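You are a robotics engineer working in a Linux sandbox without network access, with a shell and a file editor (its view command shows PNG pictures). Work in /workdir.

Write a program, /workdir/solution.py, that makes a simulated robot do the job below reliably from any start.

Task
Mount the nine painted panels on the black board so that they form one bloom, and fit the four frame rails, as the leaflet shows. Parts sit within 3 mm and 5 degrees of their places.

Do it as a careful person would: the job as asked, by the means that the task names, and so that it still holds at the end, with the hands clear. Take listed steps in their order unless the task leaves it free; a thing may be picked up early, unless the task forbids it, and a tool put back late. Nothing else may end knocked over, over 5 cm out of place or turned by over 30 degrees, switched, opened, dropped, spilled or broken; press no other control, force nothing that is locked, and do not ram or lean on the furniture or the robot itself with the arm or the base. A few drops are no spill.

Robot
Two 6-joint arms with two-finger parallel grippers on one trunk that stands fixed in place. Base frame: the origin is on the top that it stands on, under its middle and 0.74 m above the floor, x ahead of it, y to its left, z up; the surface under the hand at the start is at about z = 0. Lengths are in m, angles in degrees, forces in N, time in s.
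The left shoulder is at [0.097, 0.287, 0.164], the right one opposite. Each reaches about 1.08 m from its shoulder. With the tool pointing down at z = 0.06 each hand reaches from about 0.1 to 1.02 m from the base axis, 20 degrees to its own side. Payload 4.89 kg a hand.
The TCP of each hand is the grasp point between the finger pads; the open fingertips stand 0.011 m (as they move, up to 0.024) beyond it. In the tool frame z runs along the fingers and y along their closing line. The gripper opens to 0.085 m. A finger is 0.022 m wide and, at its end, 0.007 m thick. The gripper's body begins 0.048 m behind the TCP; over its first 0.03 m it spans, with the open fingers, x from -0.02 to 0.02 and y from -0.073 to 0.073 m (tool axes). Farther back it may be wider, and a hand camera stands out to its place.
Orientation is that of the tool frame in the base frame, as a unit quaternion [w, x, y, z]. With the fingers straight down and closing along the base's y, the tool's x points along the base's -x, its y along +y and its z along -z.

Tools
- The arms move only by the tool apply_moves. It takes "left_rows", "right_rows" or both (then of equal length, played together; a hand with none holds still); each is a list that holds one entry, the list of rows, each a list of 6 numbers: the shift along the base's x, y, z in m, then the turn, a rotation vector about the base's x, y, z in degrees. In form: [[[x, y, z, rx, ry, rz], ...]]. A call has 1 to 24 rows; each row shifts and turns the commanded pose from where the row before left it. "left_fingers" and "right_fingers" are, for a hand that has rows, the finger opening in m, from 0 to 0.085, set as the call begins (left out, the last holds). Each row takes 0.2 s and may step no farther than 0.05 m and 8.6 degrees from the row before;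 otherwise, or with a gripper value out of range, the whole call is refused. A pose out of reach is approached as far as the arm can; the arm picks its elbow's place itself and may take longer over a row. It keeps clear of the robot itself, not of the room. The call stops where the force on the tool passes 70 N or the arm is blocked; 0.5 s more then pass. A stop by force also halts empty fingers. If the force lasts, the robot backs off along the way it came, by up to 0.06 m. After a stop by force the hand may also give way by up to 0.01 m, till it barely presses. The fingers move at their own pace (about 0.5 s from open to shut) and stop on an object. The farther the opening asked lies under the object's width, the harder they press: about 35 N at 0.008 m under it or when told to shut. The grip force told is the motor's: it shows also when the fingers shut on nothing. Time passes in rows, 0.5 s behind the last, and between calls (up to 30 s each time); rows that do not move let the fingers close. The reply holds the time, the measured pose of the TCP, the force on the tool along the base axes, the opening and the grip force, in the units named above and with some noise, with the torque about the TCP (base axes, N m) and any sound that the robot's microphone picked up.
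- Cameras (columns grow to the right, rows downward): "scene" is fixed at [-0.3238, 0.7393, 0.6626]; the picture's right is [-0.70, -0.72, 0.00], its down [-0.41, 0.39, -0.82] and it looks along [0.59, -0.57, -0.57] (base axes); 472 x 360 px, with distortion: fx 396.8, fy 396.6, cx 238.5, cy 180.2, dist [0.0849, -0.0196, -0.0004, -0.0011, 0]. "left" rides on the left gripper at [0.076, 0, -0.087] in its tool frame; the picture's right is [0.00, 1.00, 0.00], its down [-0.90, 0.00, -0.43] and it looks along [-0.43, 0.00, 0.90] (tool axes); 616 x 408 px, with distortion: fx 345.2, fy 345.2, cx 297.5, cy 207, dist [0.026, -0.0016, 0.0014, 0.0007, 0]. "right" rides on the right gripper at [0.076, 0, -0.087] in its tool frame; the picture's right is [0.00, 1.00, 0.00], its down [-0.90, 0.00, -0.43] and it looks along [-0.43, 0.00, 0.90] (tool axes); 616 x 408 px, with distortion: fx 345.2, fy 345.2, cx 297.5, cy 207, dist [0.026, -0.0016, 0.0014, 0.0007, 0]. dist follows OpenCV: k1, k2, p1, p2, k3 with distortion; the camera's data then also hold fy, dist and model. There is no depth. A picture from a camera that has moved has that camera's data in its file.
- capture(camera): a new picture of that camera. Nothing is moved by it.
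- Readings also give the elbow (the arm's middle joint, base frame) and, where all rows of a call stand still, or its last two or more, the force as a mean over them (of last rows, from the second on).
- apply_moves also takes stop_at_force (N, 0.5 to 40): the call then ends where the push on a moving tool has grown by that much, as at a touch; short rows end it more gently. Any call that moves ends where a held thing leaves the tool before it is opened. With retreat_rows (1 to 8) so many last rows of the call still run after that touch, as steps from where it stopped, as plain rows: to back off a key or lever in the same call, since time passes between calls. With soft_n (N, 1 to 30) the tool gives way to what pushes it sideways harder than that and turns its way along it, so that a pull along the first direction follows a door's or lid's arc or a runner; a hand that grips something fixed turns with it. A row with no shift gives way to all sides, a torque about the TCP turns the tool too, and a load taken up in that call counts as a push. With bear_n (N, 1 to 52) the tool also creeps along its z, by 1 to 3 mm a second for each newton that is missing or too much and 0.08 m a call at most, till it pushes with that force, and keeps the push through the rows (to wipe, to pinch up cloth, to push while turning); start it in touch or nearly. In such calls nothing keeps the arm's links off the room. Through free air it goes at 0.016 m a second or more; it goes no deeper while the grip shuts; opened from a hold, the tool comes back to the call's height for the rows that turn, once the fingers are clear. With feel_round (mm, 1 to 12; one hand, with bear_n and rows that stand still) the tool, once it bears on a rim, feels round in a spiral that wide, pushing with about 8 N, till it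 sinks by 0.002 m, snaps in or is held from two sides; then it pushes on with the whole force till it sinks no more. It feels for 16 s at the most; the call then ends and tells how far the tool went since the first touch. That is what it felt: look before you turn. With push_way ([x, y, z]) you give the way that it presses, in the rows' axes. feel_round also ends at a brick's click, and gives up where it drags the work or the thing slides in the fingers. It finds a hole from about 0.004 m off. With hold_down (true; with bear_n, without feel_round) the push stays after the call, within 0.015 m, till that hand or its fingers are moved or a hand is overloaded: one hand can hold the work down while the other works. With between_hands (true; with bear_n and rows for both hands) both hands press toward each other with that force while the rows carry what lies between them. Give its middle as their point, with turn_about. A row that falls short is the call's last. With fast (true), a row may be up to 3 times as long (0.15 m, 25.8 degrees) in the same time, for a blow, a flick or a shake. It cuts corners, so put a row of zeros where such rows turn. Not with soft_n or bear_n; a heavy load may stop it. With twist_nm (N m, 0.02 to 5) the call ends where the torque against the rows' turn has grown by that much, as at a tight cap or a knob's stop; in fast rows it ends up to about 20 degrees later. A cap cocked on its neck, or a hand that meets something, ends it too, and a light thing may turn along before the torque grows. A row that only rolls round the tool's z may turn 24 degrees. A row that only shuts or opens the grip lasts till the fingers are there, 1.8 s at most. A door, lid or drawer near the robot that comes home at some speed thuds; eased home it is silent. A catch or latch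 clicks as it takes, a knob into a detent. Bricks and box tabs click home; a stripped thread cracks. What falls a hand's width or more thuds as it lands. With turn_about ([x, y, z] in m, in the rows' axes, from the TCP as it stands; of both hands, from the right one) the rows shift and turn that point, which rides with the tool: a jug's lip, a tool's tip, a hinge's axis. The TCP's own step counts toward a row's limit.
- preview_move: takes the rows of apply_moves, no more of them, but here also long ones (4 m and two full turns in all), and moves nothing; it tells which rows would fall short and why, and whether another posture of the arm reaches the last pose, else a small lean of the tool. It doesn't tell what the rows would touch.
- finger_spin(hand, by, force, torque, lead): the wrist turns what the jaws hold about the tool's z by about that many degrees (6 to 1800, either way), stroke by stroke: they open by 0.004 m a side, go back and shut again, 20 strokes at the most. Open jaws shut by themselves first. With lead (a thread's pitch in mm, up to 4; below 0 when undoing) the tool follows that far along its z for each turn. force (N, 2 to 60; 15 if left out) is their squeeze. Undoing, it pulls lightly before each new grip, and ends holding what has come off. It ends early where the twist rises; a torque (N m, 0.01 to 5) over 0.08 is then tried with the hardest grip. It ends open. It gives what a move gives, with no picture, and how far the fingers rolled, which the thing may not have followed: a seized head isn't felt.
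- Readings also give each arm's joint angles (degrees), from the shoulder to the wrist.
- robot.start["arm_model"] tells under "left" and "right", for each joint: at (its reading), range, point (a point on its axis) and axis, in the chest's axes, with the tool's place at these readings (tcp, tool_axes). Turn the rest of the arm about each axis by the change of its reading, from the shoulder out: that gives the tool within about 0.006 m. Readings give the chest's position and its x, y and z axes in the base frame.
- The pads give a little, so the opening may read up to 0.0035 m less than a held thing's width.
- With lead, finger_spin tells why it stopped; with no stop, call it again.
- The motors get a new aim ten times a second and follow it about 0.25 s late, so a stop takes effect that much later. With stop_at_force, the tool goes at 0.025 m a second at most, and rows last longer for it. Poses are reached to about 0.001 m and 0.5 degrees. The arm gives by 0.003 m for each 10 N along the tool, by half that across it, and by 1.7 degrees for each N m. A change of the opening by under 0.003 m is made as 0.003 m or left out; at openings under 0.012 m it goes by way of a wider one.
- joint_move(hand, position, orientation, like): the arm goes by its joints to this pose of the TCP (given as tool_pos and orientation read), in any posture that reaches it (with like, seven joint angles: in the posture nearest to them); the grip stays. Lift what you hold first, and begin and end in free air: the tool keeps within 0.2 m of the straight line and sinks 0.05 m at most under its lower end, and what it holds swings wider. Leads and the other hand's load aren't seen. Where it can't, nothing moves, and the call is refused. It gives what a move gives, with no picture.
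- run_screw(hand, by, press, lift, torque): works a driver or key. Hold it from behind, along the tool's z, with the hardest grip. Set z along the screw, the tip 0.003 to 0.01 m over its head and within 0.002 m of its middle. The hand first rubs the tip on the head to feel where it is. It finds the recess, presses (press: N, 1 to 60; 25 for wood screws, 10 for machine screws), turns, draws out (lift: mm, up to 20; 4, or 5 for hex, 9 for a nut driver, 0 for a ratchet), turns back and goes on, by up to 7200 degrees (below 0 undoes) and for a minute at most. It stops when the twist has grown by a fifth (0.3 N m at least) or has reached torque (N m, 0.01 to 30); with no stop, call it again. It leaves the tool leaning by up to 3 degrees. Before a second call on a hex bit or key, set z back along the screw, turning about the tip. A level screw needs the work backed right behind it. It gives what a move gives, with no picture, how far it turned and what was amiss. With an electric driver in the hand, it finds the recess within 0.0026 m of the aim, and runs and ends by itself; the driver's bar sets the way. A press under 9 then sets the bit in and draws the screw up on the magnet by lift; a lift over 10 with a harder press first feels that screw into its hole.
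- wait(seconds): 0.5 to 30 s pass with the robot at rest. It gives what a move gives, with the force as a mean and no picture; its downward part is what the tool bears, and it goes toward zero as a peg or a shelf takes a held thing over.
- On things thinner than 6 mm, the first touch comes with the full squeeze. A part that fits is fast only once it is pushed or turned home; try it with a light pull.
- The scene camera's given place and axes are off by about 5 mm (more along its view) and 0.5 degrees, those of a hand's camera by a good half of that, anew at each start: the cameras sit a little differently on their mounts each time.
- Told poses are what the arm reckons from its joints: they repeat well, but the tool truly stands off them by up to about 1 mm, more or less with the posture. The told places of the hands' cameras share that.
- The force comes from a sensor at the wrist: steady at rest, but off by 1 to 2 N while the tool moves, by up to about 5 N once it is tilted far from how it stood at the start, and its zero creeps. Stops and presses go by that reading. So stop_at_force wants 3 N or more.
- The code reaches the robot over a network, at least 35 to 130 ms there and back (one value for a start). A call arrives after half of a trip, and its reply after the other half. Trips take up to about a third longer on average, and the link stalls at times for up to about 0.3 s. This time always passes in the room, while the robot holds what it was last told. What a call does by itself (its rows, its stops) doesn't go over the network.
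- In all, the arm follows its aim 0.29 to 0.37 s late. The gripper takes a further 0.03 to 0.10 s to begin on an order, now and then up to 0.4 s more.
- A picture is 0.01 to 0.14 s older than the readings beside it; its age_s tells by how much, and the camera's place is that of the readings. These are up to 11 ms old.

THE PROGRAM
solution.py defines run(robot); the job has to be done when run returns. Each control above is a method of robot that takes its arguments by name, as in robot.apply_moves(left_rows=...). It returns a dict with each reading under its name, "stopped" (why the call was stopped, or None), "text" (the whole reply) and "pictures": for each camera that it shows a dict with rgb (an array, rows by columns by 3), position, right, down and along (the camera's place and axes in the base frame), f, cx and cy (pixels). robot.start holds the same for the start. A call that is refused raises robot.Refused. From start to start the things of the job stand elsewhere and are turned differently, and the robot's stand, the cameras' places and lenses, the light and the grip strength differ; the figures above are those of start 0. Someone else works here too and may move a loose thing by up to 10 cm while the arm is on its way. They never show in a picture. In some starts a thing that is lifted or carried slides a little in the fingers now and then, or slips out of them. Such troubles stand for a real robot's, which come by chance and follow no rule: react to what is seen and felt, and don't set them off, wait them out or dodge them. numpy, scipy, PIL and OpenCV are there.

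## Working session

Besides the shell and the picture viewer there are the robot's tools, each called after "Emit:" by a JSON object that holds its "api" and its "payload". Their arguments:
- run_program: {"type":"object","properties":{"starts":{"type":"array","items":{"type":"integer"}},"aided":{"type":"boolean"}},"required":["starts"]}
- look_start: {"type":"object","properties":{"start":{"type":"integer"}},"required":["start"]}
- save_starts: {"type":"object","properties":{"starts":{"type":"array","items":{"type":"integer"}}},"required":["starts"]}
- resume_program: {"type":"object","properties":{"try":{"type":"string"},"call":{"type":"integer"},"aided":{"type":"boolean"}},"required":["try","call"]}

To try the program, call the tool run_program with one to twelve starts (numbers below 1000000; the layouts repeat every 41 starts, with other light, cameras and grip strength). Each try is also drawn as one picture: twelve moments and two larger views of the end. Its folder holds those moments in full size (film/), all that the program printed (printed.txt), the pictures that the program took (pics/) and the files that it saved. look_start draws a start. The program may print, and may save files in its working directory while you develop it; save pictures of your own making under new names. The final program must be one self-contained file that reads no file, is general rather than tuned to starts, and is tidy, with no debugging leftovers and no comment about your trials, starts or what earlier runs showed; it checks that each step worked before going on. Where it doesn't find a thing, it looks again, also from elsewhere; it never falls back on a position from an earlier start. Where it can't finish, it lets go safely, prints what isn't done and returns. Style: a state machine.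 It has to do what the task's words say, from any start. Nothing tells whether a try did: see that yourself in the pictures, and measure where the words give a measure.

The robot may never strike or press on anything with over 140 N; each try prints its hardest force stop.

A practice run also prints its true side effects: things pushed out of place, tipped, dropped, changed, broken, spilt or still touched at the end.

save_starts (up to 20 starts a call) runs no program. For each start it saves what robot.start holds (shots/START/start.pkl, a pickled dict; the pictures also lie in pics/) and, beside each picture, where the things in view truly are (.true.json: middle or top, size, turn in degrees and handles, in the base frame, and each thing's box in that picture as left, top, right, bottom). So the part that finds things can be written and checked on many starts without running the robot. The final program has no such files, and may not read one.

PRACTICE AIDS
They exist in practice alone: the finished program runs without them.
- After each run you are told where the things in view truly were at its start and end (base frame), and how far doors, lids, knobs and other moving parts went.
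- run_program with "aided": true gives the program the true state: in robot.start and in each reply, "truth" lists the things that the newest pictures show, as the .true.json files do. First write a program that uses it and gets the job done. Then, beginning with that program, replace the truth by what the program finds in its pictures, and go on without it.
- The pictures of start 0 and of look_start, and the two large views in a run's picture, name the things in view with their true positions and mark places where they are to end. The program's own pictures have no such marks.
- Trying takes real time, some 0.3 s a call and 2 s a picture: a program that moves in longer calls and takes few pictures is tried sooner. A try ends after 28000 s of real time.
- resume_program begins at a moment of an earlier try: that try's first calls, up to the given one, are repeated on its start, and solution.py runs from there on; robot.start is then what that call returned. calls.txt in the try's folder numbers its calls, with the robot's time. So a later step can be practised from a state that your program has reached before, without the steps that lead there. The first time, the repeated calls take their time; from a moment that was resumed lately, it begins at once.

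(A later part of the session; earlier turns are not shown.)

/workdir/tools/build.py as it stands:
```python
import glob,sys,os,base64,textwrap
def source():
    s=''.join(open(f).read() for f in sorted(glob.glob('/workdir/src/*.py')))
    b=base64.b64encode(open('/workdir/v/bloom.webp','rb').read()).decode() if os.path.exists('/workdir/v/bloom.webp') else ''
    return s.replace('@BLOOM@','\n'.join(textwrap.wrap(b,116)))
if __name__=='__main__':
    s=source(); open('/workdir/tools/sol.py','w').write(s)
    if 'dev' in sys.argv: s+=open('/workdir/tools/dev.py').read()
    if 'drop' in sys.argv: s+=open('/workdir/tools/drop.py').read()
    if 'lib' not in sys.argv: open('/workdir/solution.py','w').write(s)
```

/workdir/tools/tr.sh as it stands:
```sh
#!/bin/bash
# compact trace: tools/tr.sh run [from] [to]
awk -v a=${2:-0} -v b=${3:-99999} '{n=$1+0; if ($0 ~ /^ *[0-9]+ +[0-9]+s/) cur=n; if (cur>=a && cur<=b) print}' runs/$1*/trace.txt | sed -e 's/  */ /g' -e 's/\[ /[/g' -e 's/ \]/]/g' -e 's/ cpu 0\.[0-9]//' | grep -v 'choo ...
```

Emit:
{"api": "run_program", "payload": {"starts": [700,711,677,731,737,742,748,755], "aided": true}}

```text
start 700: the program ran to its end; ended at 698 s after 447 calls; force stops 0; side effects: none; picture: runs/038_start700/film.png
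truly, at the start (base frame, m): painted panel middle [0.377, 0.553, 0.009], turned 112.0 degrees; painted panel middle [0.489, 0.351, 0.009], turned 130.0 degrees; painted panel middle [0.16, 0.228, 0.009], turned -41.0 degrees; painted panel middle [0.342, 0.376, 0.009], turned -85.0 degrees; painted panel middle [0.473, 0.493, 0.009], turned -16.0 degrees; painted panel middle [0.413, 0.255, 0.009], turned 133.0 degrees; painted panel middle [0.166, 0.032, 0.009], turned 135.0 degrees; painted panel middle [0.305, 0.482, 0.009], turned -7.0 degrees; short frame rail middle [0.252, -0.074, 0.011], turned 8.0 degrees; long frame rail middle [0.364, -0.134, 0.011], turned 4.0 degrees; short frame rail middle [0.282, -0.192, 0.011], turned -1.0 degrees; long frame rail middle [0.419, -0.291, 0.011], turned -175.0 degrees; framing leaflet middle [0.653, 0.041, 0.133], turned -91.0 degrees; back board middle [0.332, 0.08, 0.016], turned -90.0 degrees
truly, at the end (base frame, m): painted panel middle [0.388, 0.144, 0.018], turned -91.0 degrees; painted panel middle [0.387, 0.084, 0.018], turned -90.0 degrees; painted panel middle [0.387, 0.019, 0.018], turned -90.0 degrees; painted panel middle [0.327, 0.144, 0.018], turned -90.0 degrees; painted panel middle [0.327, 0.084, 0.018], turned -90.0 degrees; painted panel middle [0.326, 0.019, 0.018], turned -90.0 degrees; painted panel middle [0.272, 0.145, 0.018], turned -89.0 degrees; painted panel middle [0.272, 0.084, 0.018], turned -91.0 degrees; painted panel middle [0.271, 0.02, 0.018], turned -90.0 degrees; short frame rail middle [0.331, -0.026, 0.02], turned 0.0 degrees; long frame rail middle [0.43, 0.079, 0.02], turned 89.0 degrees; short frame rail middle [0.333, 0.185, 0.02], turned -1.0 degrees; long frame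 rail middle [0.234, 0.08, 0.02], turned -91.0 degrees; back board middle [0.332, 0.079, 0.016], turned -91.0 degrees; framing leaflet middle [0.653, 0.041, 0.133], turned -91.0 degrees; poured clock face middle [0.337, -0.38, 0.034], turned -70.0 degrees
447 calls 697.8 s; misses 0 presses 0 | All panels and rails are seated.

start 711: the program ran to its end; ended at 640 s after 427 calls; force stops 0; side effects: none; picture: runs/038_start711/film.png
truly, at the start (base frame, m): painted panel middle [0.16, 0.072, 0.009], turned 80.0 degrees; painted panel middle [0.17, 0.325, 0.009], turned 167.0 degrees; painted panel middle [0.381, 0.214, 0.009], turned 25.0 degrees; painted panel middle [0.252, 0.241, 0.009], turned -37.0 degrees; painted panel middle [0.491, 0.19, 0.009], turned 77.0 degrees; painted panel middle [0.415, 0.316, 0.009], turned -149.0 degrees; painted panel middle [0.146, 0.191, 0.009], turned 134.0 degrees; painted panel middle [0.445, 0.412, 0.009], turned -133.0 degrees; painted panel middle [0.516, 0.321, 0.009], turned 88.0 degrees; short frame rail middle [0.371, -0.134, 0.011], turned -7.0 degrees; long frame rail middle [0.466, -0.193, 0.011], turned 6.0 degrees; short frame rail middle [0.254, -0.246, 0.011], turned -4.0 degrees; long frame rail middle [0.367, -0.326, 0.011], turned 170.0 degrees; framing leaflet middle [0.657, 0.067, 0.133], turned -90.0 degrees; poured clock face middle [0.337, -0.43, 0.034], turned -70.0 degrees; back board middle [0.332, 0.03, 0.016], turned -90.0 degrees
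truly, at the end (base frame, m): painted panel middle [0.388, 0.095, 0.018], turned -90.0 degrees; painted panel middle [0.388, 0.035, 0.018], turned -90.0 degrees; painted panel middle [0.388, -0.029, 0.018], turned -90.0 degrees; painted panel middle [0.327, 0.095, 0.018], turned -90.0 degrees; painted panel middle [0.327, 0.035, 0.018], turned -90.0 degrees; painted panel middle [0.328, -0.03, 0.018], turned -90.0 degrees; painted panel middle [0.272, 0.095, 0.018], turned -90.0 degrees; painted panel middle [0.272, 0.035, 0.018], turned -90.0 degrees; painted panel middle [0.273, -0.03, 0.018], turned -90.0 degrees; short frame rail middle [0.333, -0.075, 0.02], turned 0.0 degrees; long frame rail middle [0.431, 0.03, 0.02], turned 90.0 degrees; short frame rail middle [0.332, 0.135, 0.02], turned 0.0 degrees; long frame rail middle [0.234, 0.03, 0.02], turned -90.0 degrees; back board middle [0.333, 0.03, 0.016], turned -90.0 degrees; framing leaflet middle [0.657, 0.067, 0.133], turned -90.0 degrees
427 calls 640.4 s; misses 0 presses 0 | All panels and rails are seated.

start 677: the program ran to its end; ended at 732 s after 456 calls; force stops 0; side effects: none; picture: runs/038_start677/film.png
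truly, at the start (base frame, m): painted panel middle [0.308, 0.391, 0.009], turned 1.0 degrees; painted panel middle [0.077, 0.224, 0.009], turned -122.0 degrees; painted panel middle [0.377, 0.174, 0.009], turned -50.0 degrees; painted panel middle [0.25, 0.164, 0.009], turned 0.0 degrees; painted panel middle [0.135, -0.095, 0.009], turned 57.0 degrees; painted panel middle [0.112, 0.083, 0.009], turned -17.0 degrees; painted panel middle [0.368, 0.246, 0.009], turned -169.0 degrees; painted panel middle [0.506, 0.263, 0.009], turned 171.0 degrees; painted panel middle [0.273, 0.306, 0.009], turned 178.0 degrees; short frame rail middle [0.295, -0.246, 0.011], turned 7.0 degrees; long frame rail middle [0.349, -0.307, 0.011], turned 2.0 degrees; short frame rail middle [0.48, -0.103, 0.011], turned 84.0 degrees; long frame rail middle [0.35, -0.372, 0.011], turned 175.0 degrees; framing leaflet middle [0.654, -0.181, 0.133], turned -90.0 degrees; back board middle [0.332, -0.07, 0.016], turned -90.0 degrees
truly, at the end (base frame, m): painted panel middle [0.388, -0.005, 0.018], turned -90.0 degrees; painted panel middle [0.388, -0.065, 0.018], turned -90.0 degrees; painted panel middle [0.387, -0.13, 0.018], turned -90.0 degrees; painted panel middle [0.327, -0.004, 0.018], turned -90.0 degrees; painted panel middle [0.327, -0.064, 0.018], turned -90.0 degrees; painted panel middle [0.327, -0.129, 0.018], turned -90.0 degrees; painted panel middle [0.272, -0.004, 0.018], turned -88.0 degrees; painted panel middle [0.272, -0.064, 0.018], turned -91.0 degrees; painted panel middle [0.271, -0.129, 0.018], turned -90.0 degrees; short frame rail middle [0.331, -0.175, 0.02], turned 0.0 degrees; long frame rail middle [0.43, -0.07, 0.02], turned 90.0 degrees; short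 frame rail middle [0.333, 0.036, 0.02], turned 0.0 degrees; long frame rail middle [0.234, -0.069, 0.02], turned 90.0 degrees; back board middle [0.332, -0.069, 0.016], turned -90.0 degrees; framing leaflet middle [0.654, -0.181, 0.133], turned -90.0 degrees
456 calls 731.7 s; misses 1 presses 0 | grasp: the fingers did not close on panel 7 / All panels and rails are seated.

start 731: the program ran to its end; ended at 653 s after 428 calls; force stops 0; side effects: none; picture: runs/038_start731/film.png
truly, at the start (base frame, m): painted panel middle [0.193, 0.241, 0.009], turned 78.0 degrees; painted panel middle [0.255, 0.406, 0.009], turned 52.0 degrees; painted panel middle [0.48, 0.152, 0.009], turned 163.0 degrees; painted panel middle [0.066, 0.182, 0.009], turned 81.0 degrees; painted panel middle [0.378, 0.175, 0.009], turned 172.0 degrees; painted panel middle [0.293, 0.206, 0.009], turned -164.0 degrees; painted panel middle [0.172, 0.318, 0.009], turned -104.0 degrees; painted panel middle [0.317, 0.291, 0.009], turned 153.0 degrees; painted panel middle [0.181, 0.12, 0.009], turned 170.0 degrees; short frame rail middle [0.142, -0.197, 0.011], turned -5.0 degrees; long frame rail middle [0.345, -0.249, 0.011], turned 3.0 degrees; short frame rail middle [0.332, -0.296, 0.011], turned 0.0 degrees; long frame rail middle [0.349, -0.335, 0.011], turned 3.0 degrees; framing leaflet middle [0.665, -0.094, 0.133], turned -87.0 degrees; back board middle [0.332, -0.02, 0.016], turned -90.0 degrees
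truly, at the end (base frame, m): painted panel middle [0.388, 0.044, 0.018], turned -90.0 degrees; painted panel middle [0.388, -0.016, 0.018], turned -90.0 degrees; painted panel middle [0.388, -0.081, 0.018], turned -90.0 degrees; painted panel middle [0.328, 0.044, 0.018], turned -90.0 degrees; painted panel middle [0.328, -0.016, 0.018], turned -90.0 degrees; painted panel middle [0.327, -0.08, 0.018], turned -90.0 degrees; painted panel middle [0.272, 0.044, 0.018], turned -90.0 degrees; painted panel middle [0.272, -0.016, 0.018], turned -90.0 degrees; painted panel middle [0.272, -0.08, 0.018], turned -90.0 degrees; short frame rail middle [0.333, 0.085, 0.02], turned 0.0 degrees; long frame rail middle [0.431, -0.022, 0.02], turned 90.0 degrees; short frame rail middle [0.332, -0.126, 0.02], turned 0.0 degrees; long frame rail middle [0.235, -0.02, 0.02], turned 90.0 degrees; back board middle [0.332, -0.021, 0.016], turned -90.0 degrees; framing leaflet middle [0.665, -0.094, 0.133], turned -87.0 degrees
428 calls 653.1 s; misses 0 presses 0 | All panels and rails are seated.

start 737: the program ran to its end; ended at 1014 s after 596 calls; force stops 0; side effects: none; picture: runs/038_start737/film.png
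truly, at the start (base frame, m): painted panel middle [0.29, 0.349, 0.009], turned 31.0 degrees; painted panel middle [0.377, 0.358, 0.009], turned 46.0 degrees; painted panel middle [0.475, 0.089, 0.009], turned 164.0 degrees; painted panel middle [0.385, 0.103, 0.009], turned -166.0 degrees; painted panel middle [0.113, -0.044, 0.009], turned 170.0 degrees; painted panel middle [0.218, 0.178, 0.009], turned -129.0 degrees; painted panel middle [0.273, 0.097, 0.009], turned -171.0 degrees; painted panel middle [0.163, 0.087, 0.009], turned -40.0 degrees; painted panel middle [0.308, 0.206, 0.009], turned 59.0 degrees; short frame rail middle [0.33, -0.239, 0.011], turned 10.0 degrees; long frame rail middle [0.301, -0.308, 0.011], turned -1.0 degrees; short frame rail middle [0.336, -0.369, 0.011], turned 5.0 degrees; long frame rail middle [0.452, -0.447, 0.011], turned -173.0 degrees; framing leaflet middle [0.682, -0.005, 0.133], turned -90.0 degrees; poured clock face middle [0.337, -0.53, 0.034], turned -70.0 degrees; back board middle [0.332, -0.07, 0.016], turned -90.0 degrees
truly, at the end (base frame, m): painted panel middle [0.386, -0.005, 0.018], turned -90.0 degrees; painted panel middle [0.386, -0.064, 0.018], turned -90.0 degrees; painted panel middle [0.386, -0.129, 0.018], turned -90.0 degrees; painted panel middle [0.326, -0.004, 0.018], turned -90.0 degrees; painted panel middle [0.326, -0.064, 0.018], turned -90.0 degrees; painted panel middle [0.326, -0.129, 0.018], turned -90.0 degrees; painted panel middle [0.271, -0.004, 0.018], turned -92.0 degrees; painted panel middle [0.27, -0.064, 0.018], turned -90.0 degrees; painted panel middle [0.271, -0.129, 0.018], turned -90.0 degrees; short frame rail middle [0.331, -0.175, 0.02], turned 0.0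 degrees; long frame rail middle [0.233, -0.069, 0.02], turned -90.0 degrees; short frame rail middle [0.331, 0.036, 0.02], turned 0.0 degrees; long frame rail middle [0.43, -0.069, 0.02], turned -90.0 degrees; back board middle [0.331, -0.069, 0.016], turned -90.0 degrees; framing leaflet middle [0.682, -0.005, 0.133], turned -90.0 degrees
596 calls 1014.1 s; misses 0 presses 0 | grasp: the fingers did not close on panel 3 / carry: the left arm did not get through: stopped in row 7 (left hand): the held thing left / carry: the left arm did not get through: stopped in row 3 (left hand): the held thing left / lift: the right arm did not get through: stopped in row 5 (right hand): the held thing lef / lift: the left arm did not get through: stopped in row 5 (left hand): the held thing left  / All panels and rails are seated.

start 742: the program ran to its end; ended at 662 s after 422 calls; force stops 0; side effects: none; picture: runs/038_start742/film.png
truly, at the start (base frame, m): painted panel middle [0.474, 0.188, 0.009], turned -70.0 degrees; painted panel middle [0.41, 0.284, 0.009], turned -73.0 degrees; painted panel middle [0.362, 0.481, 0.009], turned 157.0 degrees; painted panel middle [0.174, 0.004, 0.009], turned 66.0 degrees; painted panel middle [0.269, 0.251, 0.009], turned -123.0 degrees; painted panel middle [0.529, 0.386, 0.009], turned 10.0 degrees; painted panel middle [0.153, 0.11, 0.009], turned -139.0 degrees; painted panel middle [0.173, 0.24, 0.009], turned 129.0 degrees; painted panel middle [0.293, 0.347, 0.009], turned -52.0 degrees; short frame rail middle [0.344, -0.146, 0.011], turned 173.0 degrees; long frame rail middle [0.382, -0.2, 0.011], turned -3.0 degrees; short frame rail middle [0.307, -0.278, 0.011], turned -2.0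 degrees; long frame rail middle [0.304, -0.342, 0.011], turned -170.0 degrees; framing leaflet middle [0.617, 0.064, 0.133], turned -90.0 degrees; clock leaflet middle [0.646, -0.65, 0.133], turned -90.0 degrees; poured clock face middle [0.337, -0.43, 0.034], turned -70.0 degrees
truly, at the end (base frame, m): painted panel middle [0.387, 0.095, 0.018], turned -90.0 degrees; painted panel middle [0.387, 0.035, 0.018], turned -90.0 degrees; painted panel middle [0.387, -0.03, 0.018], turned -90.0 degrees; painted panel middle [0.326, 0.095, 0.018], turned -90.0 degrees; painted panel middle [0.326, 0.035, 0.018], turned -90.0 degrees; painted panel middle [0.326, -0.03, 0.018], turned -90.0 degrees; painted panel middle [0.271, 0.095, 0.018], turned -90.0 degrees; painted panel middle [0.271, 0.035, 0.018], turned -90.0 degrees; painted panel middle [0.271, -0.029, 0.018], turned -90.0 degrees; short frame rail middle [0.332, -0.075, 0.02], turned -180.0 degrees; long frame rail middle [0.43, 0.03, 0.02], turned -90.0 degrees; short frame rail middle [0.332, 0.135, 0.02], turned 0.0 degrees; long frame rail middle [0.233, 0.03, 0.02], turned -90.0 degrees; back board middle [0.331, 0.03, 0.016], turned -90.0 degrees; framing leaflet middle [0.617, 0.064, 0.133], turned -90.0 degrees
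422 calls 662.1 s; misses 0 presses 0 | All panels and rails are seated.

start 748: the program ran to its end; ended at 803 s after 492 calls; force stops 0; side effects: none; picture: runs/038_start748/film.png
truly, at the start (base frame, m): painted panel middle [0.432, 0.318, 0.009], turned 48.0 degrees; painted panel middle [0.287, 0.575, 0.009], turned 112.0 degrees; painted panel middle [0.451, 0.426, 0.009], turned -111.0 degrees; painted panel middle [0.204, 0.297, 0.009], turned -100.0 degrees; painted panel middle [0.344, 0.292, 0.009], turned -175.0 degrees; painted panel middle [0.221, 0.44, 0.009], turned -13.0 degrees; painted panel middle [0.506, 0.153, 0.009], turned 38.0 degrees; painted panel middle [0.329, 0.42, 0.009], turned -119.0 degrees; short frame rail middle [0.368, -0.039, 0.011], turned 3.0 degrees; long frame rail middle [0.425, -0.094, 0.011], turned -6.0 degrees; short frame rail middle [0.247, -0.151, 0.011], turned -6.0 degrees; long frame rail middle [0.226, -0.247, 0.011], turned 176.0 degrees; back board middle [0.332, 0.13, 0.016], turned -90.0 degrees; framing leaflet middle [0.675, 0.207, 0.133], turned -88.0 degrees
truly, at the end (base frame, m): painted panel middle [0.388, 0.195, 0.018], turned -90.0 degrees; painted panel middle [0.388, 0.135, 0.018], turned -90.0 degrees; painted panel middle [0.388, 0.071, 0.018], turned -90.0 degrees; painted panel middle [0.327, 0.195, 0.018], turned -90.0 degrees; painted panel middle [0.327, 0.136, 0.018], turned -90.0 degrees; painted panel middle [0.328, 0.071, 0.018], turned -90.0 degrees; painted panel middle [0.272, 0.196, 0.018], turned -88.0 degrees; painted panel middle [0.273, 0.136, 0.018], turned -90.0 degrees; painted panel middle [0.272, 0.071, 0.018], turned -90.0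 degrees; short frame rail middle [0.333, 0.025, 0.02], turned 0.0 degrees; long frame rail middle [0.431, 0.13, 0.02], turned -90.0 degrees; short frame rail middle [0.333, 0.236, 0.02], turned 0.0 degrees; long frame rail middle [0.234, 0.131, 0.02], turned 90.0 degrees; back board middle [0.333, 0.131, 0.016], turned -90.0 degrees; framing leaflet middle [0.675, 0.207, 0.133], turned -88.0 degrees
492 calls 803.1 s; misses 0 presses 0 | carry: the right arm did not get through: stopped in row 5 (right hand): the held thing le / carry: the left arm did not get through: stopped in row 7 (left hand): the held thing left / carry: the left arm did not get through: stopped in row 14 (left hand): the held thing lef / All panels and rails are seated.

start 755: the program ran to its end; ended at 709 s after 458 calls; force stops 0; side effects: none; picture: runs/038_start755/film.png
truly, at the start (base frame, m): painted panel middle [0.5, 0.545, 0.009], turned -152.0 degrees; painted panel middle [0.44, 0.612, 0.009], turned 2.0 degrees; painted panel middle [0.276, 0.699, 0.009], turned 170.0 degrees; painted panel middle [0.183, 0.888, 0.009], turned -53.0 degrees; painted panel middle [0.169, 0.592, 0.009], turned 157.0 degrees; painted panel middle [0.431, 0.718, 0.009], turned -175.0 degrees; painted panel middle [0.178, 0.715, 0.009], turned -26.0 degrees; painted panel middle [0.493, 0.83, 0.009], turned 14.0 degrees; painted panel middle [0.359, 0.761, 0.009], turned -141.0 degrees; short frame rail middle [0.327, 0.252, 0.011], turned 7.0 degrees; long frame rail middle [0.332, 0.203, 0.011], turned 0.0 degrees; short frame rail middle [0.386, 0.154, 0.011], turned -1.0 degrees; long frame rail middle [0.423, 0.109, 0.011], turned 179.0 degrees; poured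 clock face middle [0.337, -0.03, 0.034], turned -70.0 degrees; drying puck middle [0.337, -0.03, 0.015], turned -90.0 degrees; clock case middle [0.357, -0.25, 0.021], turned -90.0 degrees
truly, at the end (base frame, m): painted panel middle [0.387, 0.496, 0.018], turned -90.0 degrees; painted panel middle [0.387, 0.436, 0.018], turned -90.0 degrees; painted panel middle [0.388, 0.371, 0.018], turned -90.0 degrees; painted panel middle [0.327, 0.496, 0.018], turned -90.0 degrees; painted panel middle [0.327, 0.436, 0.018], turned -90.0 degrees; painted panel middle [0.327, 0.371, 0.018], turned -90.0 degrees; painted panel middle [0.272, 0.496, 0.018], turned -90.0 degrees; painted panel middle [0.272, 0.435, 0.018], turned -90.0 degrees; painted panel middle [0.272, 0.37, 0.018], turned -90.0 degrees; short frame rail middle [0.333, 0.325, 0.02], turned 0.0 degrees; long frame rail middle [0.234, 0.43, 0.02], turned -90.0 degrees; short frame rail middle [0.332, 0.536, 0.02], turned 0.0 degrees; long frame rail middle [0.43, 0.431, 0.02], turned 90.0 degrees; back board middle [0.332, 0.431, 0.016], turned -90.0 degrees; framing leaflet middle [0.647, 0.481, 0.133], turned -89.0 degrees; clock movement middle [0.421, -0.414, 0.027], turned -8.0 degrees
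458 calls 708.9 s; misses 0 presses 0 | All panels and rails are seated.
```

```bash
cd /workdir; cat tools/drop.py; W=190 bash tools/tr.sh 038_start737 380 600 | grep -v 'insert>\|grasp>\|check_entry>rel' | head -60
```

```text
# ================= dev scenario: let parts fall on purpose, tilted, so that they tumble
_dropped = []
_carry = Job.carry
def carry(s):
    T = s.transfer; arm, part = T.arm, T.part
    rng = np.random.default_rng(int(abs(s.robot.start['left_tool_pos'][0]) * 1e5) + len(_dropped))
    if part in _dropped or T.seat is None or (part.model.patterned and (sum(p.model.patterned for p in _dropped) >= 3 or s.seat.rank < _RANK)):
        return _carry(s)
    _dropped.append(part)
    for _ in range(30):
        over = rng.random() < OVER_BOARD
        here = s.scene.board.frame[:3, 3] + [*rng.uniform(-0.09, 0.09, 2), 0] if over else arm.pose[:3, 3] + [*rng.uniform(-0.04, 0.04, 2), 0]
        axis = arm.pose[:3, 1] if part.model.patterned else (arm.pose @ s.grip)[:3, 0]
        tool = pose(turn=axis * rng.choice([-1, 1]) * rng.uniform(*ANGLES)) @ arm.pose
        tool[:3, 3] = [here[0], here[1], rng.uniform(*HEIGHTS)]
        if arm.room(tool[None])[0] > 0.01 and arm.clearance(tool[None], s.scene.obstacles(), 0.085, s.load())[0] > 0.005 and s.hands.go(arm, tool, load=s.load()):
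            s.hands.set_fingers(arm, 0.085)
            print('   DROPPED', part.model.name, 'over board' if over else '')
            raise Setback('dropped')
    return _carry(s)
Job.carry = carry
OVER_BOARD, ANGLES, HEIGHTS, _RANK = 1.0, (0, 15), (0.065, 0.085), 1
 395 640s plan>approach left panel 1 at [0.32 0.11 0.009] w 0.038 tilt 0 cost 0.6 open 0.060 out 0.000 rel 0.0055 SEAT
 395 646s cpu 3.4 approach>grasp err [-0.6 0.3 -0.2] 0.1 tilt 0.0/0
 407 663s align>insert B [0.2 -0.] 0.17 slid [-0.8 -0.2 0.9] [0.2 1. -0.1] rel 0.0055 err [0.3 1. -1.3] 0.2 tilt 1.1/0
 417 672s verify>choose panel 1 err [-0.3 0. 0.1] 0.1 tilt 0.4/0 | off [-0.6 0.4 0.1] [0.3 -0.2 0.1] max 0.8 0.2
 419 672s plan>approach right short rail at [0.33 -0.238 0.011] w 0.018 tilt 0 cost 1.4 open 0.040 out 0.000 rel 0.0055 SEAT
 419 678s approach>grasp err [0.6 0.7 -0.1] -0.1 tilt 0.0/0
 431 692s align>insert B [0.2 -0.] 0.15 slid [0.4 -0.1 0.8] [0. 0.5 0.1] rel 0.0055 err [-0.1 0. -0.5] 0.3 tilt 0.3/0
 442 707s verify>choose right short rail err [0.6 0.3 -0.6] 0.1 tilt 0.2/0 | off [-0.4 0. -0.6] [-0. -0.2 -0.2] max 0.6 -0.2
 446 707s plan>approach right short rail at [0.336 -0.368 0.011] w 0.018 tilt 10 cost 2.4 open 0.040 out 0.000 rel 0.003 SEAT
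 446 719s approach>grasp err [-0.5 0.1 -0.2] 0.2 tilt 0.0/0
 460 735s align>insert B [0.3 -0.6] 0.30 slid [-0.3 0.6 0.3] [0. -0. 0.4] rel 0.0055 err [0.6 0.6 -0.1] -0.1 tilt 0.3/0
 465 763s work_in>check_entry dz -2.3 calls 4 F [4.1 1.8 1.9]
 476 777s verify>choose left short rail err [-0.3 -0.2 -0.6] 0.2 tilt 0.0/0 | off [-0.4 0.4 -0.6] [0. -0. -0.] max 0.6 -0.6
 480 777s plan>approach right long rail at [0.296 -0.307 0.011] w 0.018 tilt 10 cost 2.4 open 0.040 out 0.000 rel 0.003 SEAT
 480 784s approach>grasp err [-0.4 0.5 -0.] -0.4 tilt 0.0/0
 STOP 490 stopped in row 5 (right hand): the held thing left the tool; the commanded pose is now the measured one
lift: the right arm did not get through: stopped in row 5 (right hand): the held thing left the tool; the commanded pose is now the measured one
 490 793s let_go>choose 
 491 793s choose>seek near long rail try 1
 491 797s cpu 4.1 seek>choose missing | long rail [0.29 -0.305 0.011] yaw -2 err [0.5 0.6 0.] 0.2 tilt 0.0/0 | l[636, 357, 349, 490] l[517, 533]
 495 797s plan>approach left long rail at [0.29 -0.305 0.011] w 0.018 tilt 0 cost 1.4 open 0.040 out 0.000 rel 0.0055 SEAT
 495 818s cpu 1.1 approach>grasp err [-0.1 0.3 -0.2] 0.2 tilt 0.0/0
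 STOP 508 stopped in row 5 (left hand): the held thing left the tool; the commanded pose is now the measured one
lift: the left arm did not get through: stopped in row 5 (left hand): the held thing left the tool; the commanded pose is now the measured one
 508 828s let_go>choose 
 509 828s choose>seek near long rail try 2
 509 846s cpu17.2 seek>choose missing | long rail [0.299 -0.305 0.011] yaw 177 err [0.1 -0.3 0.] 0.3 tilt 0.0/0 | l[635, 193, 290, 518] l[517, 971]
 513 846s plan>approach right long rail at [0.299 -0.305 0.011] w 0.018 tilt 0 cost 3.2 open 0.040 out 0.000 rel 0.0 SEAT
 513 868s approach>grasp err [-0.2 -0. -0.1] 0.1 tilt 0.0/0
 530 885s align>align B [-0.1 -0.7] 0.07 slid [-1.3 0. 4.] [-0. -1.9 -0.1] rel 0.0 err [-0. -0.4 -0.3] 0.2 tilt 2.1/2
 534 890s align>insert B [-0.3 -0.7] 0.08 slid [0.4 -0. 0.1] [0. -0.3 -0.] rel 0.0 err [0.6 -0.1 -0.4] -0.3 tilt 0.3/1
 539 916s work_in>check_entry dz -3.0 calls 3 F [0.9 0.6 -0.6]
 547 934s verify>choose near long rail err [0.9 0.3 -0.4] -0.2 tilt 2.1/0 | off [-0. 0.1 -0.4] [0.1 -2.1 -0.] max 0.5 0.1
 553 934s cpu 3.1 plan>approach right long rail at [0.425 -0.45 0.011] w 0.018 tilt 0 cost 1.4 open 0.040 out 0.035 rel 0.0055 SEAT
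 553 954s approach>grasp err [-17.6 -2.2 -0.1] -0.1 tilt 0.0/0
 570 974s align>align B [0.6 0.8] -0.20 slid [18.3 0.1 -1.] [-0.1 -0.9 0.1] rel 0.0055 err [0.3 0.5 1.4] 0.1 tilt 1.1/0
 574 978s align>insert B [0.8 0.8] -0.20 slid [0.1 0. 0.7] [0. 0.4 -0.1] rel 0.0055 err [0.8 -0.1 0.2] -0.3 tilt 0.4/1
 579 992s work_in>check_entry dz -0.8 calls 3 F [1.8 0.4 -0.3]
 587 1009s verify>choose far long rail err [-0.5 -0.1 -0.3] 0.2 tilt 0.2/0 | off [0.3 0.1 -0.3] [-0.2 0. 0.1] max 0.5 0.0
 592 1009s choose>inspect far long rail try 1
 592 1014s cpu 3.7 inspect>finish 
 596 1014s finish>None 
All panels and rails are seated.
```

```bash
cd /workdir; sed -i 's/^OVER_BOARD, ANGLES, HEIGHTS, _RANK = .*/OVER_BOARD, ANGLES, HEIGHTS, _RANK = 0.0, (15, 45), (0.06, 0.09), 9/' tools/drop.py; python3 tools/build.py dev drop; tail -1 solution.py
```

```text
OVER_BOARD, ANGLES, HEIGHTS, _RANK = 0.0, (15, 45), (0.06, 0.09), 9
```

Emit:
{"api": "run_program", "payload": {"starts": [700,733,739,744,750,760], "aided": true}}

```text
start 700: the program ran to its end; ended at 1203 s after 608 calls; force stops 0; side effects: none; picture: runs/039_start700/film.png
truly, at the start (base frame, m): painted panel middle [0.377, 0.553, 0.009], turned 112.0 degrees; painted panel middle [0.489, 0.351, 0.009], turned 130.0 degrees; painted panel middle [0.16, 0.228, 0.009], turned -41.0 degrees; painted panel middle [0.342, 0.376, 0.009], turned -85.0 degrees; painted panel middle [0.473, 0.493, 0.009], turned -16.0 degrees; painted panel middle [0.413, 0.255, 0.009], turned 133.0 degrees; painted panel middle [0.166, 0.032, 0.009], turned 135.0 degrees; painted panel middle [0.305, 0.482, 0.009], turned -7.0 degrees; short frame rail middle [0.252, -0.074, 0.011], turned 8.0 degrees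; long frame rail middle [0.364, -0.134, 0.011], turned 4.0 degrees; short frame rail middle [0.282, -0.192, 0.011], turned -1.0 degrees; long frame rail middle [0.419, -0.291, 0.011], turned -175.0 degrees; framing leaflet middle [0.653, 0.041, 0.133], turned -91.0 degrees; back board middle [0.332, 0.08, 0.016], turned -90.0 degrees
truly, at the end (base frame, m): painted panel middle [0.387, 0.145, 0.018], turned -90.0 degrees; painted panel middle [0.387, 0.086, 0.018], turned -90.0 degrees; painted panel middle [0.387, 0.02, 0.018], turned -90.0 degrees; painted panel middle [0.326, 0.145, 0.018], turned -90.0 degrees; painted panel middle [0.327, 0.085, 0.018], turned -90.0 degrees; painted panel middle [0.326, 0.02, 0.018], turned -90.0 degrees; painted panel middle [0.271, 0.146, 0.018], turned -90.0 degrees; painted panel middle [0.271, 0.086, 0.018], turned -90.0 degrees; painted panel middle [0.271, 0.021, 0.018], turned -90.0 degrees; short frame rail middle [0.331, 0.186, 0.02], turned 0.0 degrees; long frame rail middle [0.43, 0.08, 0.02], turned 90.0 degrees; short frame rail middle [0.331, -0.025, 0.02], turned 0.0 degrees; long frame rail middle [0.433, -0.264, 0.011], turned 162.0 degrees; poured clock face middle [0.337, -0.38, 0.034], turned -70.0 degrees; drying puck middle [0.337, -0.38, 0.015], turned -90.0 degrees; clock case middle [0.357, -0.6, 0.021], turned -90.0 degrees
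608 calls 1202.8 s; misses 0 presses 0 | grasp: the fingers did not close on panel 3 / carry: dropped / carry: the left arm did not get through: stopped in row 5 (left hand): the held thing left / carry: dropped / carry: dropped / carry: dropped / plan: no way to take long rail to its seat / plan: no way to take long rail to its seat / plan: no way to take long rail to its seat / Not done: near long rail

start 733: the program ran to its end; ended at 1000 s after 584 calls; force stops 0; side effects: none; picture: runs/039_start733/film.png
truly, at the start (base frame, m): painted panel middle [0.499, 0.046, 0.009], turned -95.0 degrees; painted panel middle [0.472, 0.252, 0.009], turned 34.0 degrees; painted panel middle [0.489, 0.152, 0.009], turned -140.0 degrees; painted panel middle [0.334, 0.232, 0.009], turned -174.0 degrees; painted panel middle [0.121, -0.016, 0.009], turned -164.0 degrees; painted panel middle [0.307, 0.47, 0.009], turned 28.0 degrees; painted panel middle [0.452, 0.477, 0.009], turned -173.0 degrees; painted panel middle [0.103, 0.197, 0.009], turned -16.0 degrees; painted panel middle [0.233, 0.246, 0.009], turned -41.0 degrees; short frame rail middle [0.358, -0.146, 0.011], turned 2.0 degrees; long frame rail middle [0.342, -0.2, 0.011], turned -5.0 degrees; short frame rail middle [0.336, -0.244, 0.011], turned 0.0 degrees; long frame rail middle [0.324, -0.289, 0.011], turned 2.0 degrees; framing leaflet middle [0.647, -0.032, 0.133], turned -92.0 degrees; back board middle [0.332, 0.03, 0.016], turned -90.0 degrees; poured clock face middle [0.337, -0.43, 0.034], turned -70.0 degrees
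truly, at the end (base frame, m): painted panel middle [0.386, 0.094, 0.018], turned -90.0 degrees; painted panel middle [0.387, 0.034, 0.018], turned -90.0 degrees; painted panel middle [0.387, -0.03, 0.018], turned -90.0 degrees; painted panel middle [0.326, 0.094, 0.018], turned -90.0 degrees; painted panel middle [0.327, 0.034, 0.018], turned -90.0 degrees; painted panel middle [0.327, -0.031, 0.018], turned -90.0 degrees; painted panel middle [0.271, 0.094, 0.018], turned -91.0 degrees; painted panel middle [0.271, 0.034, 0.018], turned -90.0 degrees; painted panel middle [0.271, -0.031, 0.018], turned -90.0 degrees; short frame rail middle [0.331, 0.135, 0.02], turned 0.0 degrees; long frame rail middle [0.43, 0.03, 0.02], turned -90.0 degrees; short frame rail middle [0.332, -0.076, 0.02], turned 0.0 degrees; long frame rail middle [0.233, 0.029, 0.02], turned 90.0 degrees; back board middle [0.332, 0.029, 0.016], turned -90.0 degrees; framing leaflet middle [0.647, -0.032, 0.133], turned -92.0 degrees; poured clock face middle [0.337, -0.43, 0.034], turned -70.0 degrees
584 calls 999.4 s; misses 0 presses 0 | carry: dropped / carry: dropped / carry: dropped / carry: dropped / All panels and rails are seated.

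start 739: the program ran to its end; ended at 1109 s after 638 calls; force stops 0; side effects: none; picture: runs/039_start739/film.png
truly, at the start (base frame, m): painted panel middle [0.489, 0.815, 0.009], turned 11.0 degrees; painted panel middle [0.158, 0.746, 0.009], turned -135.0 degrees; painted panel middle [0.282, 0.6, 0.009], turned -144.0 degrees; painted panel middle [0.405, 0.619, 0.009], turned -176.0 degrees; painted panel middle [0.5, 0.439, 0.009], turned -98.0 degrees; painted panel middle [0.352, 0.71, 0.009], turned 73.0 degrees; painted panel middle [0.502, 0.628, 0.009], turned 34.0 degrees; painted panel middle [0.335, 0.806, 0.009], turned -4.0 degrees; painted panel middle [0.151, 0.539, 0.009], turned -125.0 degrees; short frame rail middle [0.339, 0.269, 0.011], turned 178.0 degrees; long frame rail middle [0.382, 0.216, 0.011], turned 6.0 degrees; short frame rail middle [0.451, 0.154, 0.011], turned 2.0 degrees; long frame rail middle [0.266, 0.071, 0.011], turned -10.0 degrees; poured clock face middle [0.337, -0.03, 0.034], turned -70.0 degrees; clock leaflet middle [0.646, -0.25, 0.133], turned -90.0 degrees
truly, at the end (base frame, m): painted panel middle [0.388, 0.496, 0.018], turned -90.0 degrees; painted panel middle [0.388, 0.436, 0.018], turned -90.0 degrees; painted panel middle [0.388, 0.371, 0.018], turned -90.0 degrees; painted panel middle [0.327, 0.496, 0.018], turned -90.0 degrees; painted panel middle [0.328, 0.436, 0.018], turned -89.0 degrees; painted panel middle [0.328, 0.371, 0.018], turned -90.0 degrees; painted panel middle [0.272, 0.496, 0.018], turned -90.0 degrees; painted panel middle [0.272, 0.436, 0.018], turned -90.0 degrees; painted panel middle [0.272, 0.371, 0.018], turned -89.0 degrees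; short frame rail middle [0.332, 0.536, 0.02], turned -180.0 degrees; long frame rail middle [0.431, 0.431, 0.02], turned 90.0 degrees; short frame rail middle [0.333, 0.325, 0.02], turned 0.0 degrees; long frame rail middle [0.234, 0.431, 0.02], turned 90.0 degrees; back board middle [0.332, 0.431, 0.016], turned -90.0 degrees; framing leaflet middle [0.66, 0.516, 0.133], turned -87.0 degrees; clock movement middle [0.421, -0.414, 0.027], turned -8.0 degrees
638 calls 1109.3 s; misses 0 presses 0 | carry: dropped / carry: dropped / carry: dropped / carry: dropped / All panels and rails are seated.

start 744: the program ran to its end; ended at 794 s after 376 calls; force stops 0; side effects: none; picture: runs/039_start744/film.png
truly, at the start (base frame, m): painted panel middle [0.022, 0.268, 0.009], turned -80.0 degrees; painted panel middle [0.161, 0.053, 0.009], turned 164.0 degrees; painted panel middle [0.413, 0.487, 0.009], turned -73.0 degrees; painted panel middle [0.145, 0.27, 0.009], turned -101.0 degrees; painted panel middle [0.415, 0.234, 0.009], turned 88.0 degrees; painted panel middle [0.327, 0.427, 0.009], turned -131.0 degrees; painted panel middle [0.212, 0.278, 0.009], turned 89.0 degrees; painted panel middle [0.294, 0.23, 0.009], turned -32.0 degrees; painted panel middle [0.53, 0.312, 0.009], turned -151.0 degrees; short frame rail middle [0.318, -0.15, 0.011], turned 5.0 degrees; long frame rail middle [0.349, -0.202, 0.011], turned 3.0 degrees; short frame rail middle [0.312, -0.255, 0.011], turned 2.0 degrees; long frame rail middle [0.332, -0.295, 0.011], turned 0.0 degrees; framing leaflet middle [0.628, 0.006, 0.133], turned -88.0 degrees; back board middle [0.332, 0.03, 0.016], turned -90.0 degrees
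truly, at the end (base frame, m): painted panel middle [0.386, 0.095, 0.018], turned -90.0 degrees; painted panel middle [0.386, 0.036, 0.018], turned -90.0 degrees; painted panel middle [0.387, -0.03, 0.018], turned -90.0 degrees; painted panel middle [0.326, 0.096, 0.018], turned -90.0 degrees; painted panel middle [0.326, 0.036, 0.018], turned -90.0 degrees; painted panel middle [0.326, -0.029, 0.018], turned -90.0 degrees; painted panel middle [0.271, 0.096, 0.018], turned -90.0 degrees; painted panel middle [0.271, 0.036, 0.018], turned -90.0 degrees; painted panel middle [0.271, -0.03, 0.018], turned -90.0 degrees; short frame rail middle [0.346, -0.176, 0.009], turned 3.0 degrees; long frame rail middle [0.349, -0.204, 0.011], turned 4.0 degrees; short frame rail middle [0.312, -0.255, 0.011], turned 2.0 degrees; long frame rail middle [0.332, -0.295, 0.011], turned 0.0 degrees; framing leaflet middle [0.628, 0.006, 0.133], turned -88.0 degrees; back board middle [0.331, 0.031, 0.016], turned -90.0 degrees; poured clock face middle [0.337, -0.43, 0.034], turned -70.0 degrees
376 calls 793.7 s; misses 0 presses 0 | grasp: the fingers did not close on panel 6 / carry: dropped / plan: no way to take short rail to its seat / plan: no way to take short rail to its seat / plan: no way to take short rail to its seat / plan: no way to take short rail to its seat / plan: no way to take short rail to its seat / plan: no way to take short rail to its seat / plan: no way to take short rail to its seat / plan: no way to take short rail to its seat / Not done: left short rail, right short rail, far long rail, near long rail

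start 750: the program ran to its end; ended at 1090 s after 655 calls; force stops 0; side effects: none; picture: runs/039_start750/film.png
truly, at the start (base frame, m): painted panel middle [0.361, 0.161, 0.009], turned -4.0 degrees; painted panel middle [0.207, 0.23, 0.009], turned -169.0 degrees; painted panel middle [0.464, 0.334, 0.009], turned 130.0 degrees; painted panel middle [0.371, 0.346, 0.009], turned -99.0 degrees; painted panel middle [0.229, 0.366, 0.009], turned -113.0 degrees; painted panel middle [0.335, 0.261, 0.009], turned 35.0 degrees; painted panel middle [0.475, 0.108, 0.009], turned -120.0 degrees; painted panel middle [0.44, 0.229, 0.009], turned 85.0 degrees; painted panel middle [0.479, 0.025, 0.009], turned -68.0 degrees; short frame rail middle [0.246, -0.217, 0.011], turned 1.0 degrees; long frame rail middle [0.354, -0.294, 0.011], turned 2.0 degrees; short frame rail middle [0.415, -0.338, 0.011], turned 4.0 degrees; long frame rail middle [0.451, -0.41, 0.011], turned -13.0 degrees; framing leaflet middle [0.654, -0.07, 0.133], turned -95.0 degrees; back board middle [0.332, -0.07, 0.016], turned -90.0 degrees
truly, at the end (base frame, m): painted panel middle [0.387, -0.006, 0.018], turned -90.0 degrees; painted panel middle [0.388, -0.066, 0.018], turned -90.0 degrees; painted panel middle [0.388, -0.131, 0.018], turned -90.0 degrees; painted panel middle [0.327, -0.006, 0.018], turned -90.0 degrees; painted panel middle [0.327, -0.066, 0.018], turned -90.0 degrees; painted panel middle [0.327, -0.131, 0.018], turned -90.0 degrees; painted panel middle [0.272, -0.006, 0.018], turned -90.0 degrees; painted panel middle [0.272, -0.065, 0.018], turned -90.0 degrees; painted panel middle [0.271, -0.13, 0.018], turned -90.0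 degrees; short frame rail middle [0.332, -0.176, 0.02], turned 0.0 degrees; long frame rail middle [0.43, -0.071, 0.02], turned 90.0 degrees; short frame rail middle [0.332, 0.034, 0.02], turned 0.0 degrees; long frame rail middle [0.234, -0.07, 0.02], turned -90.0 degrees; back board middle [0.332, -0.071, 0.016], turned -90.0 degrees; framing leaflet middle [0.654, -0.07, 0.133], turned -95.0 degrees
655 calls 1089.4 s; misses 0 presses 0 | plan: no way to take panel 4 to its seat / carry: dropped / carry: dropped / carry: dropped / carry: dropped / All panels and rails are seated.

start 760: the program ran to its end; ended at 1039 s after 598 calls; force stops 0; side effects: none; picture: runs/039_start760/film.png
truly, at the start (base frame, m): painted panel middle [0.346, 0.246, 0.009], turned 134.0 degrees; painted panel middle [0.454, 0.368, 0.009], turned 171.0 degrees; painted panel middle [0.183, 0.334, 0.009], turned -156.0 degrees; painted panel middle [0.486, 0.149, 0.009], turned -139.0 degrees; painted panel middle [0.26, 0.209, 0.009], turned 24.0 degrees; painted panel middle [0.309, 0.358, 0.009], turned -130.0 degrees; painted panel middle [0.156, 0.15, 0.009], turned 128.0 degrees; painted panel middle [0.44, 0.283, 0.009], turned 74.0 degrees; painted panel middle [0.166, 0.236, 0.009], turned -41.0 degrees; short frame rail middle [0.39, -0.141, 0.011], turned 4.0 degrees; long frame rail middle [0.326, -0.19, 0.011], turned 2.0 degrees; short frame rail middle [0.335, -0.235, 0.011], turned -1.0 degrees; long frame rail middle [0.332, -0.295, 0.011], turned 0.0 degrees; framing leaflet middle [0.655, -0.016, 0.133], turned -95.0 degrees; poured clock face middle [0.337, -0.43, 0.034], turned -70.0 degrees; back board middle [0.332, 0.03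, 0.016], turned -90.0 degrees
truly, at the end (base frame, m): painted panel middle [0.387, 0.094, 0.018], turned -90.0 degrees; painted panel middle [0.388, 0.034, 0.018], turned -90.0 degrees; painted panel middle [0.388, -0.03, 0.018], turned -90.0 degrees; painted panel middle [0.327, 0.094, 0.018], turned -89.0 degrees; painted panel middle [0.327, 0.034, 0.018], turned -89.0 degrees; painted panel middle [0.327, -0.031, 0.018], turned -89.0 degrees; painted panel middle [0.271, 0.094, 0.018], turned -91.0 degrees; painted panel middle [0.272, 0.034, 0.018], turned -89.0 degrees; painted panel middle [0.272, -0.031, 0.018], turned -90.0 degrees; short frame rail middle [0.331, 0.135, 0.02], turned -180.0 degrees; long frame rail middle [0.43, 0.03, 0.02], turned 90.0 degrees; short frame rail middle [0.333, -0.076, 0.02], turned 0.0 degrees; long frame rail middle [0.234, 0.029, 0.02], turned -90.0 degrees; back board middle [0.332, 0.029, 0.016], turned -90.0 degrees; framing leaflet middle [0.655, -0.016, 0.133], turned -95.0 degrees
598 calls 1038.4 s; misses 0 presses 0 | carry: dropped / carry: dropped / carry: dropped / carry: dropped / All panels and rails are seated.
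```

```bash
cd /workdir; W=210 bash tools/tr.sh 039_start700 540 700 | tail -24; echo; W=210 bash tools/tr.sh 039_start744 330 700 | head -24; echo; grep -n -B6 -A6 "no way" runs/039_start750/trace.txt | cut -c1-200
```

```text
 DROPPED long rail 
carry: dropped
 580 1043s recover>let_go 
 580 1044s let_go>choose 
 581 1044s choose>seek near long rail try 2
 581 1051s cpu 4.3 seek>choose missing | long rail [0.433 -0.263 -0.002] yaw 162 err [0.2 0.8 -13.4] 0.1 tilt 2.3/180 | l[673, 429, 312, 607]
plan: no way to take long rail to its seat
 587 1051s recover>let_go 
 587 1051s let_go>choose 
 587 1051s choose>seek near long rail try 5
 587 1092s cpu 2.8 seek>choose missing | long rail [0.434 -0.264 -0.003] yaw 162 err [0.6 -0.4 -14.] 0.0 tilt 2.5/180 | l[740, 282, 175, 600]
plan: no way to take long rail to its seat
 593 1092s recover>let_go 
 593 1092s let_go>choose 
 593 1092s choose>seek near long rail try 8
 593 1127s cpu 4.6 seek>choose missing | long rail [0.433 -0.264 -0.002] yaw 162 err [-0.1 0.1 -13.3] 0.1 tilt 4.4/180 | l[730, 319, 179, 586]
 597 1127s cpu31.5 plan>approach right long rail at [0.433 -0.264 -0.002] w 0.018 tilt 10 cost 3.9 open 0.022 out 0.000 rel 0.0 SEAT
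 597 1169s approach>choose err [-4. 1.9 -14.4] -0.0 tilt 0.2/180
plan: no way to take long rail to its seat
 606 1169s recover>let_go 
 606 1169s let_go>choose 
 606 1169s choose>finish near long rail try 12
 606 1203s finish>None 
Not done: near long rail

 335 532s grasp>lift w 0.0180 F [0.5 -0.5 -0.4]
 DROPPED short rail 
carry: dropped
 342 538s recover>let_go 
 342 540s let_go>choose 
 343 540s choose>seek right short rail try 1
 343 544s cpu 7.7 seek>choose missing | short rail TIPPED0 [0.345 -0.176 0.009] yaw 3 err [-1.2 -0.1 0.] 0.4 tilt 0.0/90 | s[487, 732, 624, 428, 403, 545, 620, 374] l[568, 821] l[526, 699] s[714, 488]
plan: no way to take short rail to its seat
 347 544s recover>let_go 
 347 544s let_go>choose 
 347 544s choose>seek left short rail try 0
 347 578s cpu 9.4 seek>choose missing | short rail TIPPED0 [0.346 -0.178 0.009] yaw 3 err [-0.5 -1.6 0.] 0.5 tilt 0.0/90 | s[254, 589, 428, 224, 214, 336, 472, 180] l[568, 821] l[526, 699] s[714, 488]
plan: no way to take short rail to its seat
 351 578s recover>let_go 
 351 578s let_go>choose 
 351 578s choose>seek right short rail try 4
 351 619s cpu 8.2 seek>choose missing | short rail TIPPED0 [0.345 -0.176 0.009] yaw 3 err [-1.1 0.1 0.] 0.4 tilt 0.0/90 | s[263, 552, 463, 225, 208, 383, 435, 182] l[568, 821] l[526, 699] s[714, 488]
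plan: no way to take short rail to its seat
 356 619s recover>let_go 
 356 619s let_go>choose 
 356 619s choose>seek left short rail try 3
 356 653s cpu 9.2 seek>choose missing | short rail TIPPED0 [0.345 -0.175 0.009] yaw 3 err [-1.3 0.7 0.] 0.5 tilt 0.0/90 | s[252, 561, 464, 222, 210, 378, 425, 180] l[568, 821] l[526, 699] s[714, 488]
plan: no way to take short rail to its seat
 360 653s recover>let_go 

33- 166   268s cpu 0.0 grasp>lift w 0.0429 F [ 0.5  0.2 -0.4]
34- 173   281s cpu 0.7 align>insert B [-0.1 -0.3] -0.01 slid [-0.9  0.1  0.9] [ 0.1  0.1 -0.1] rel 0.0 err [-0.4  0.1 -1.3] -0.0 tilt 0.2/0
35- 177   283s cpu 0.0 insert>check_entry dz -1.1 calls 1 F [-0.4  2.8  2.5]
36- 178   284s cpu 0.6 check_entry>release slid [ 0.1 -0.1 -0.1] [ 0.2 -0.4 -0.1] rel 0.0 | off [ 0.3 -0.7 -1. ] [ 0.5 -0.   0.1] max 0.9 -0.8 err [-0.2 -0.  -1. ] 0.1 tilt 0.5/0
37- 183   291s cpu 0.4 verify>choose panel 3 err [ 0.3 -0.4 -0.2] 0.1 tilt 0.3/0 | off [ 0.6 -0.6 -0.2] [-0.3 -0.2 -0. ] max 0.9 -0.0
38- 185   291s cpu 0.0 choose>plan panel 4 try 1
39:plan: no way to take panel 4 to its seat
40- 185   291s cpu 0.0 recover>let_go 
41- 185   291s cpu 0.0 let_go>choose 
42- 185   291s cpu 0.0 choose>plan panel 8 try 1
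43- 185   291s cpu 0.1 plan>approach left panel 8 at [0.44  0.226 0.009] w 0.033 tilt 0 cost 0.0 open 0.055 out 0.000 rel 0.0 SEAT
44- 185   304s cpu 0.9 approach>grasp err [ 0.1  0.2 -0.3] 0.4 tilt 0.0/0
45- 191   310s cpu 0.0 grasp>lift w 0.0328 F [-0.1  0.1 -0.4]
```

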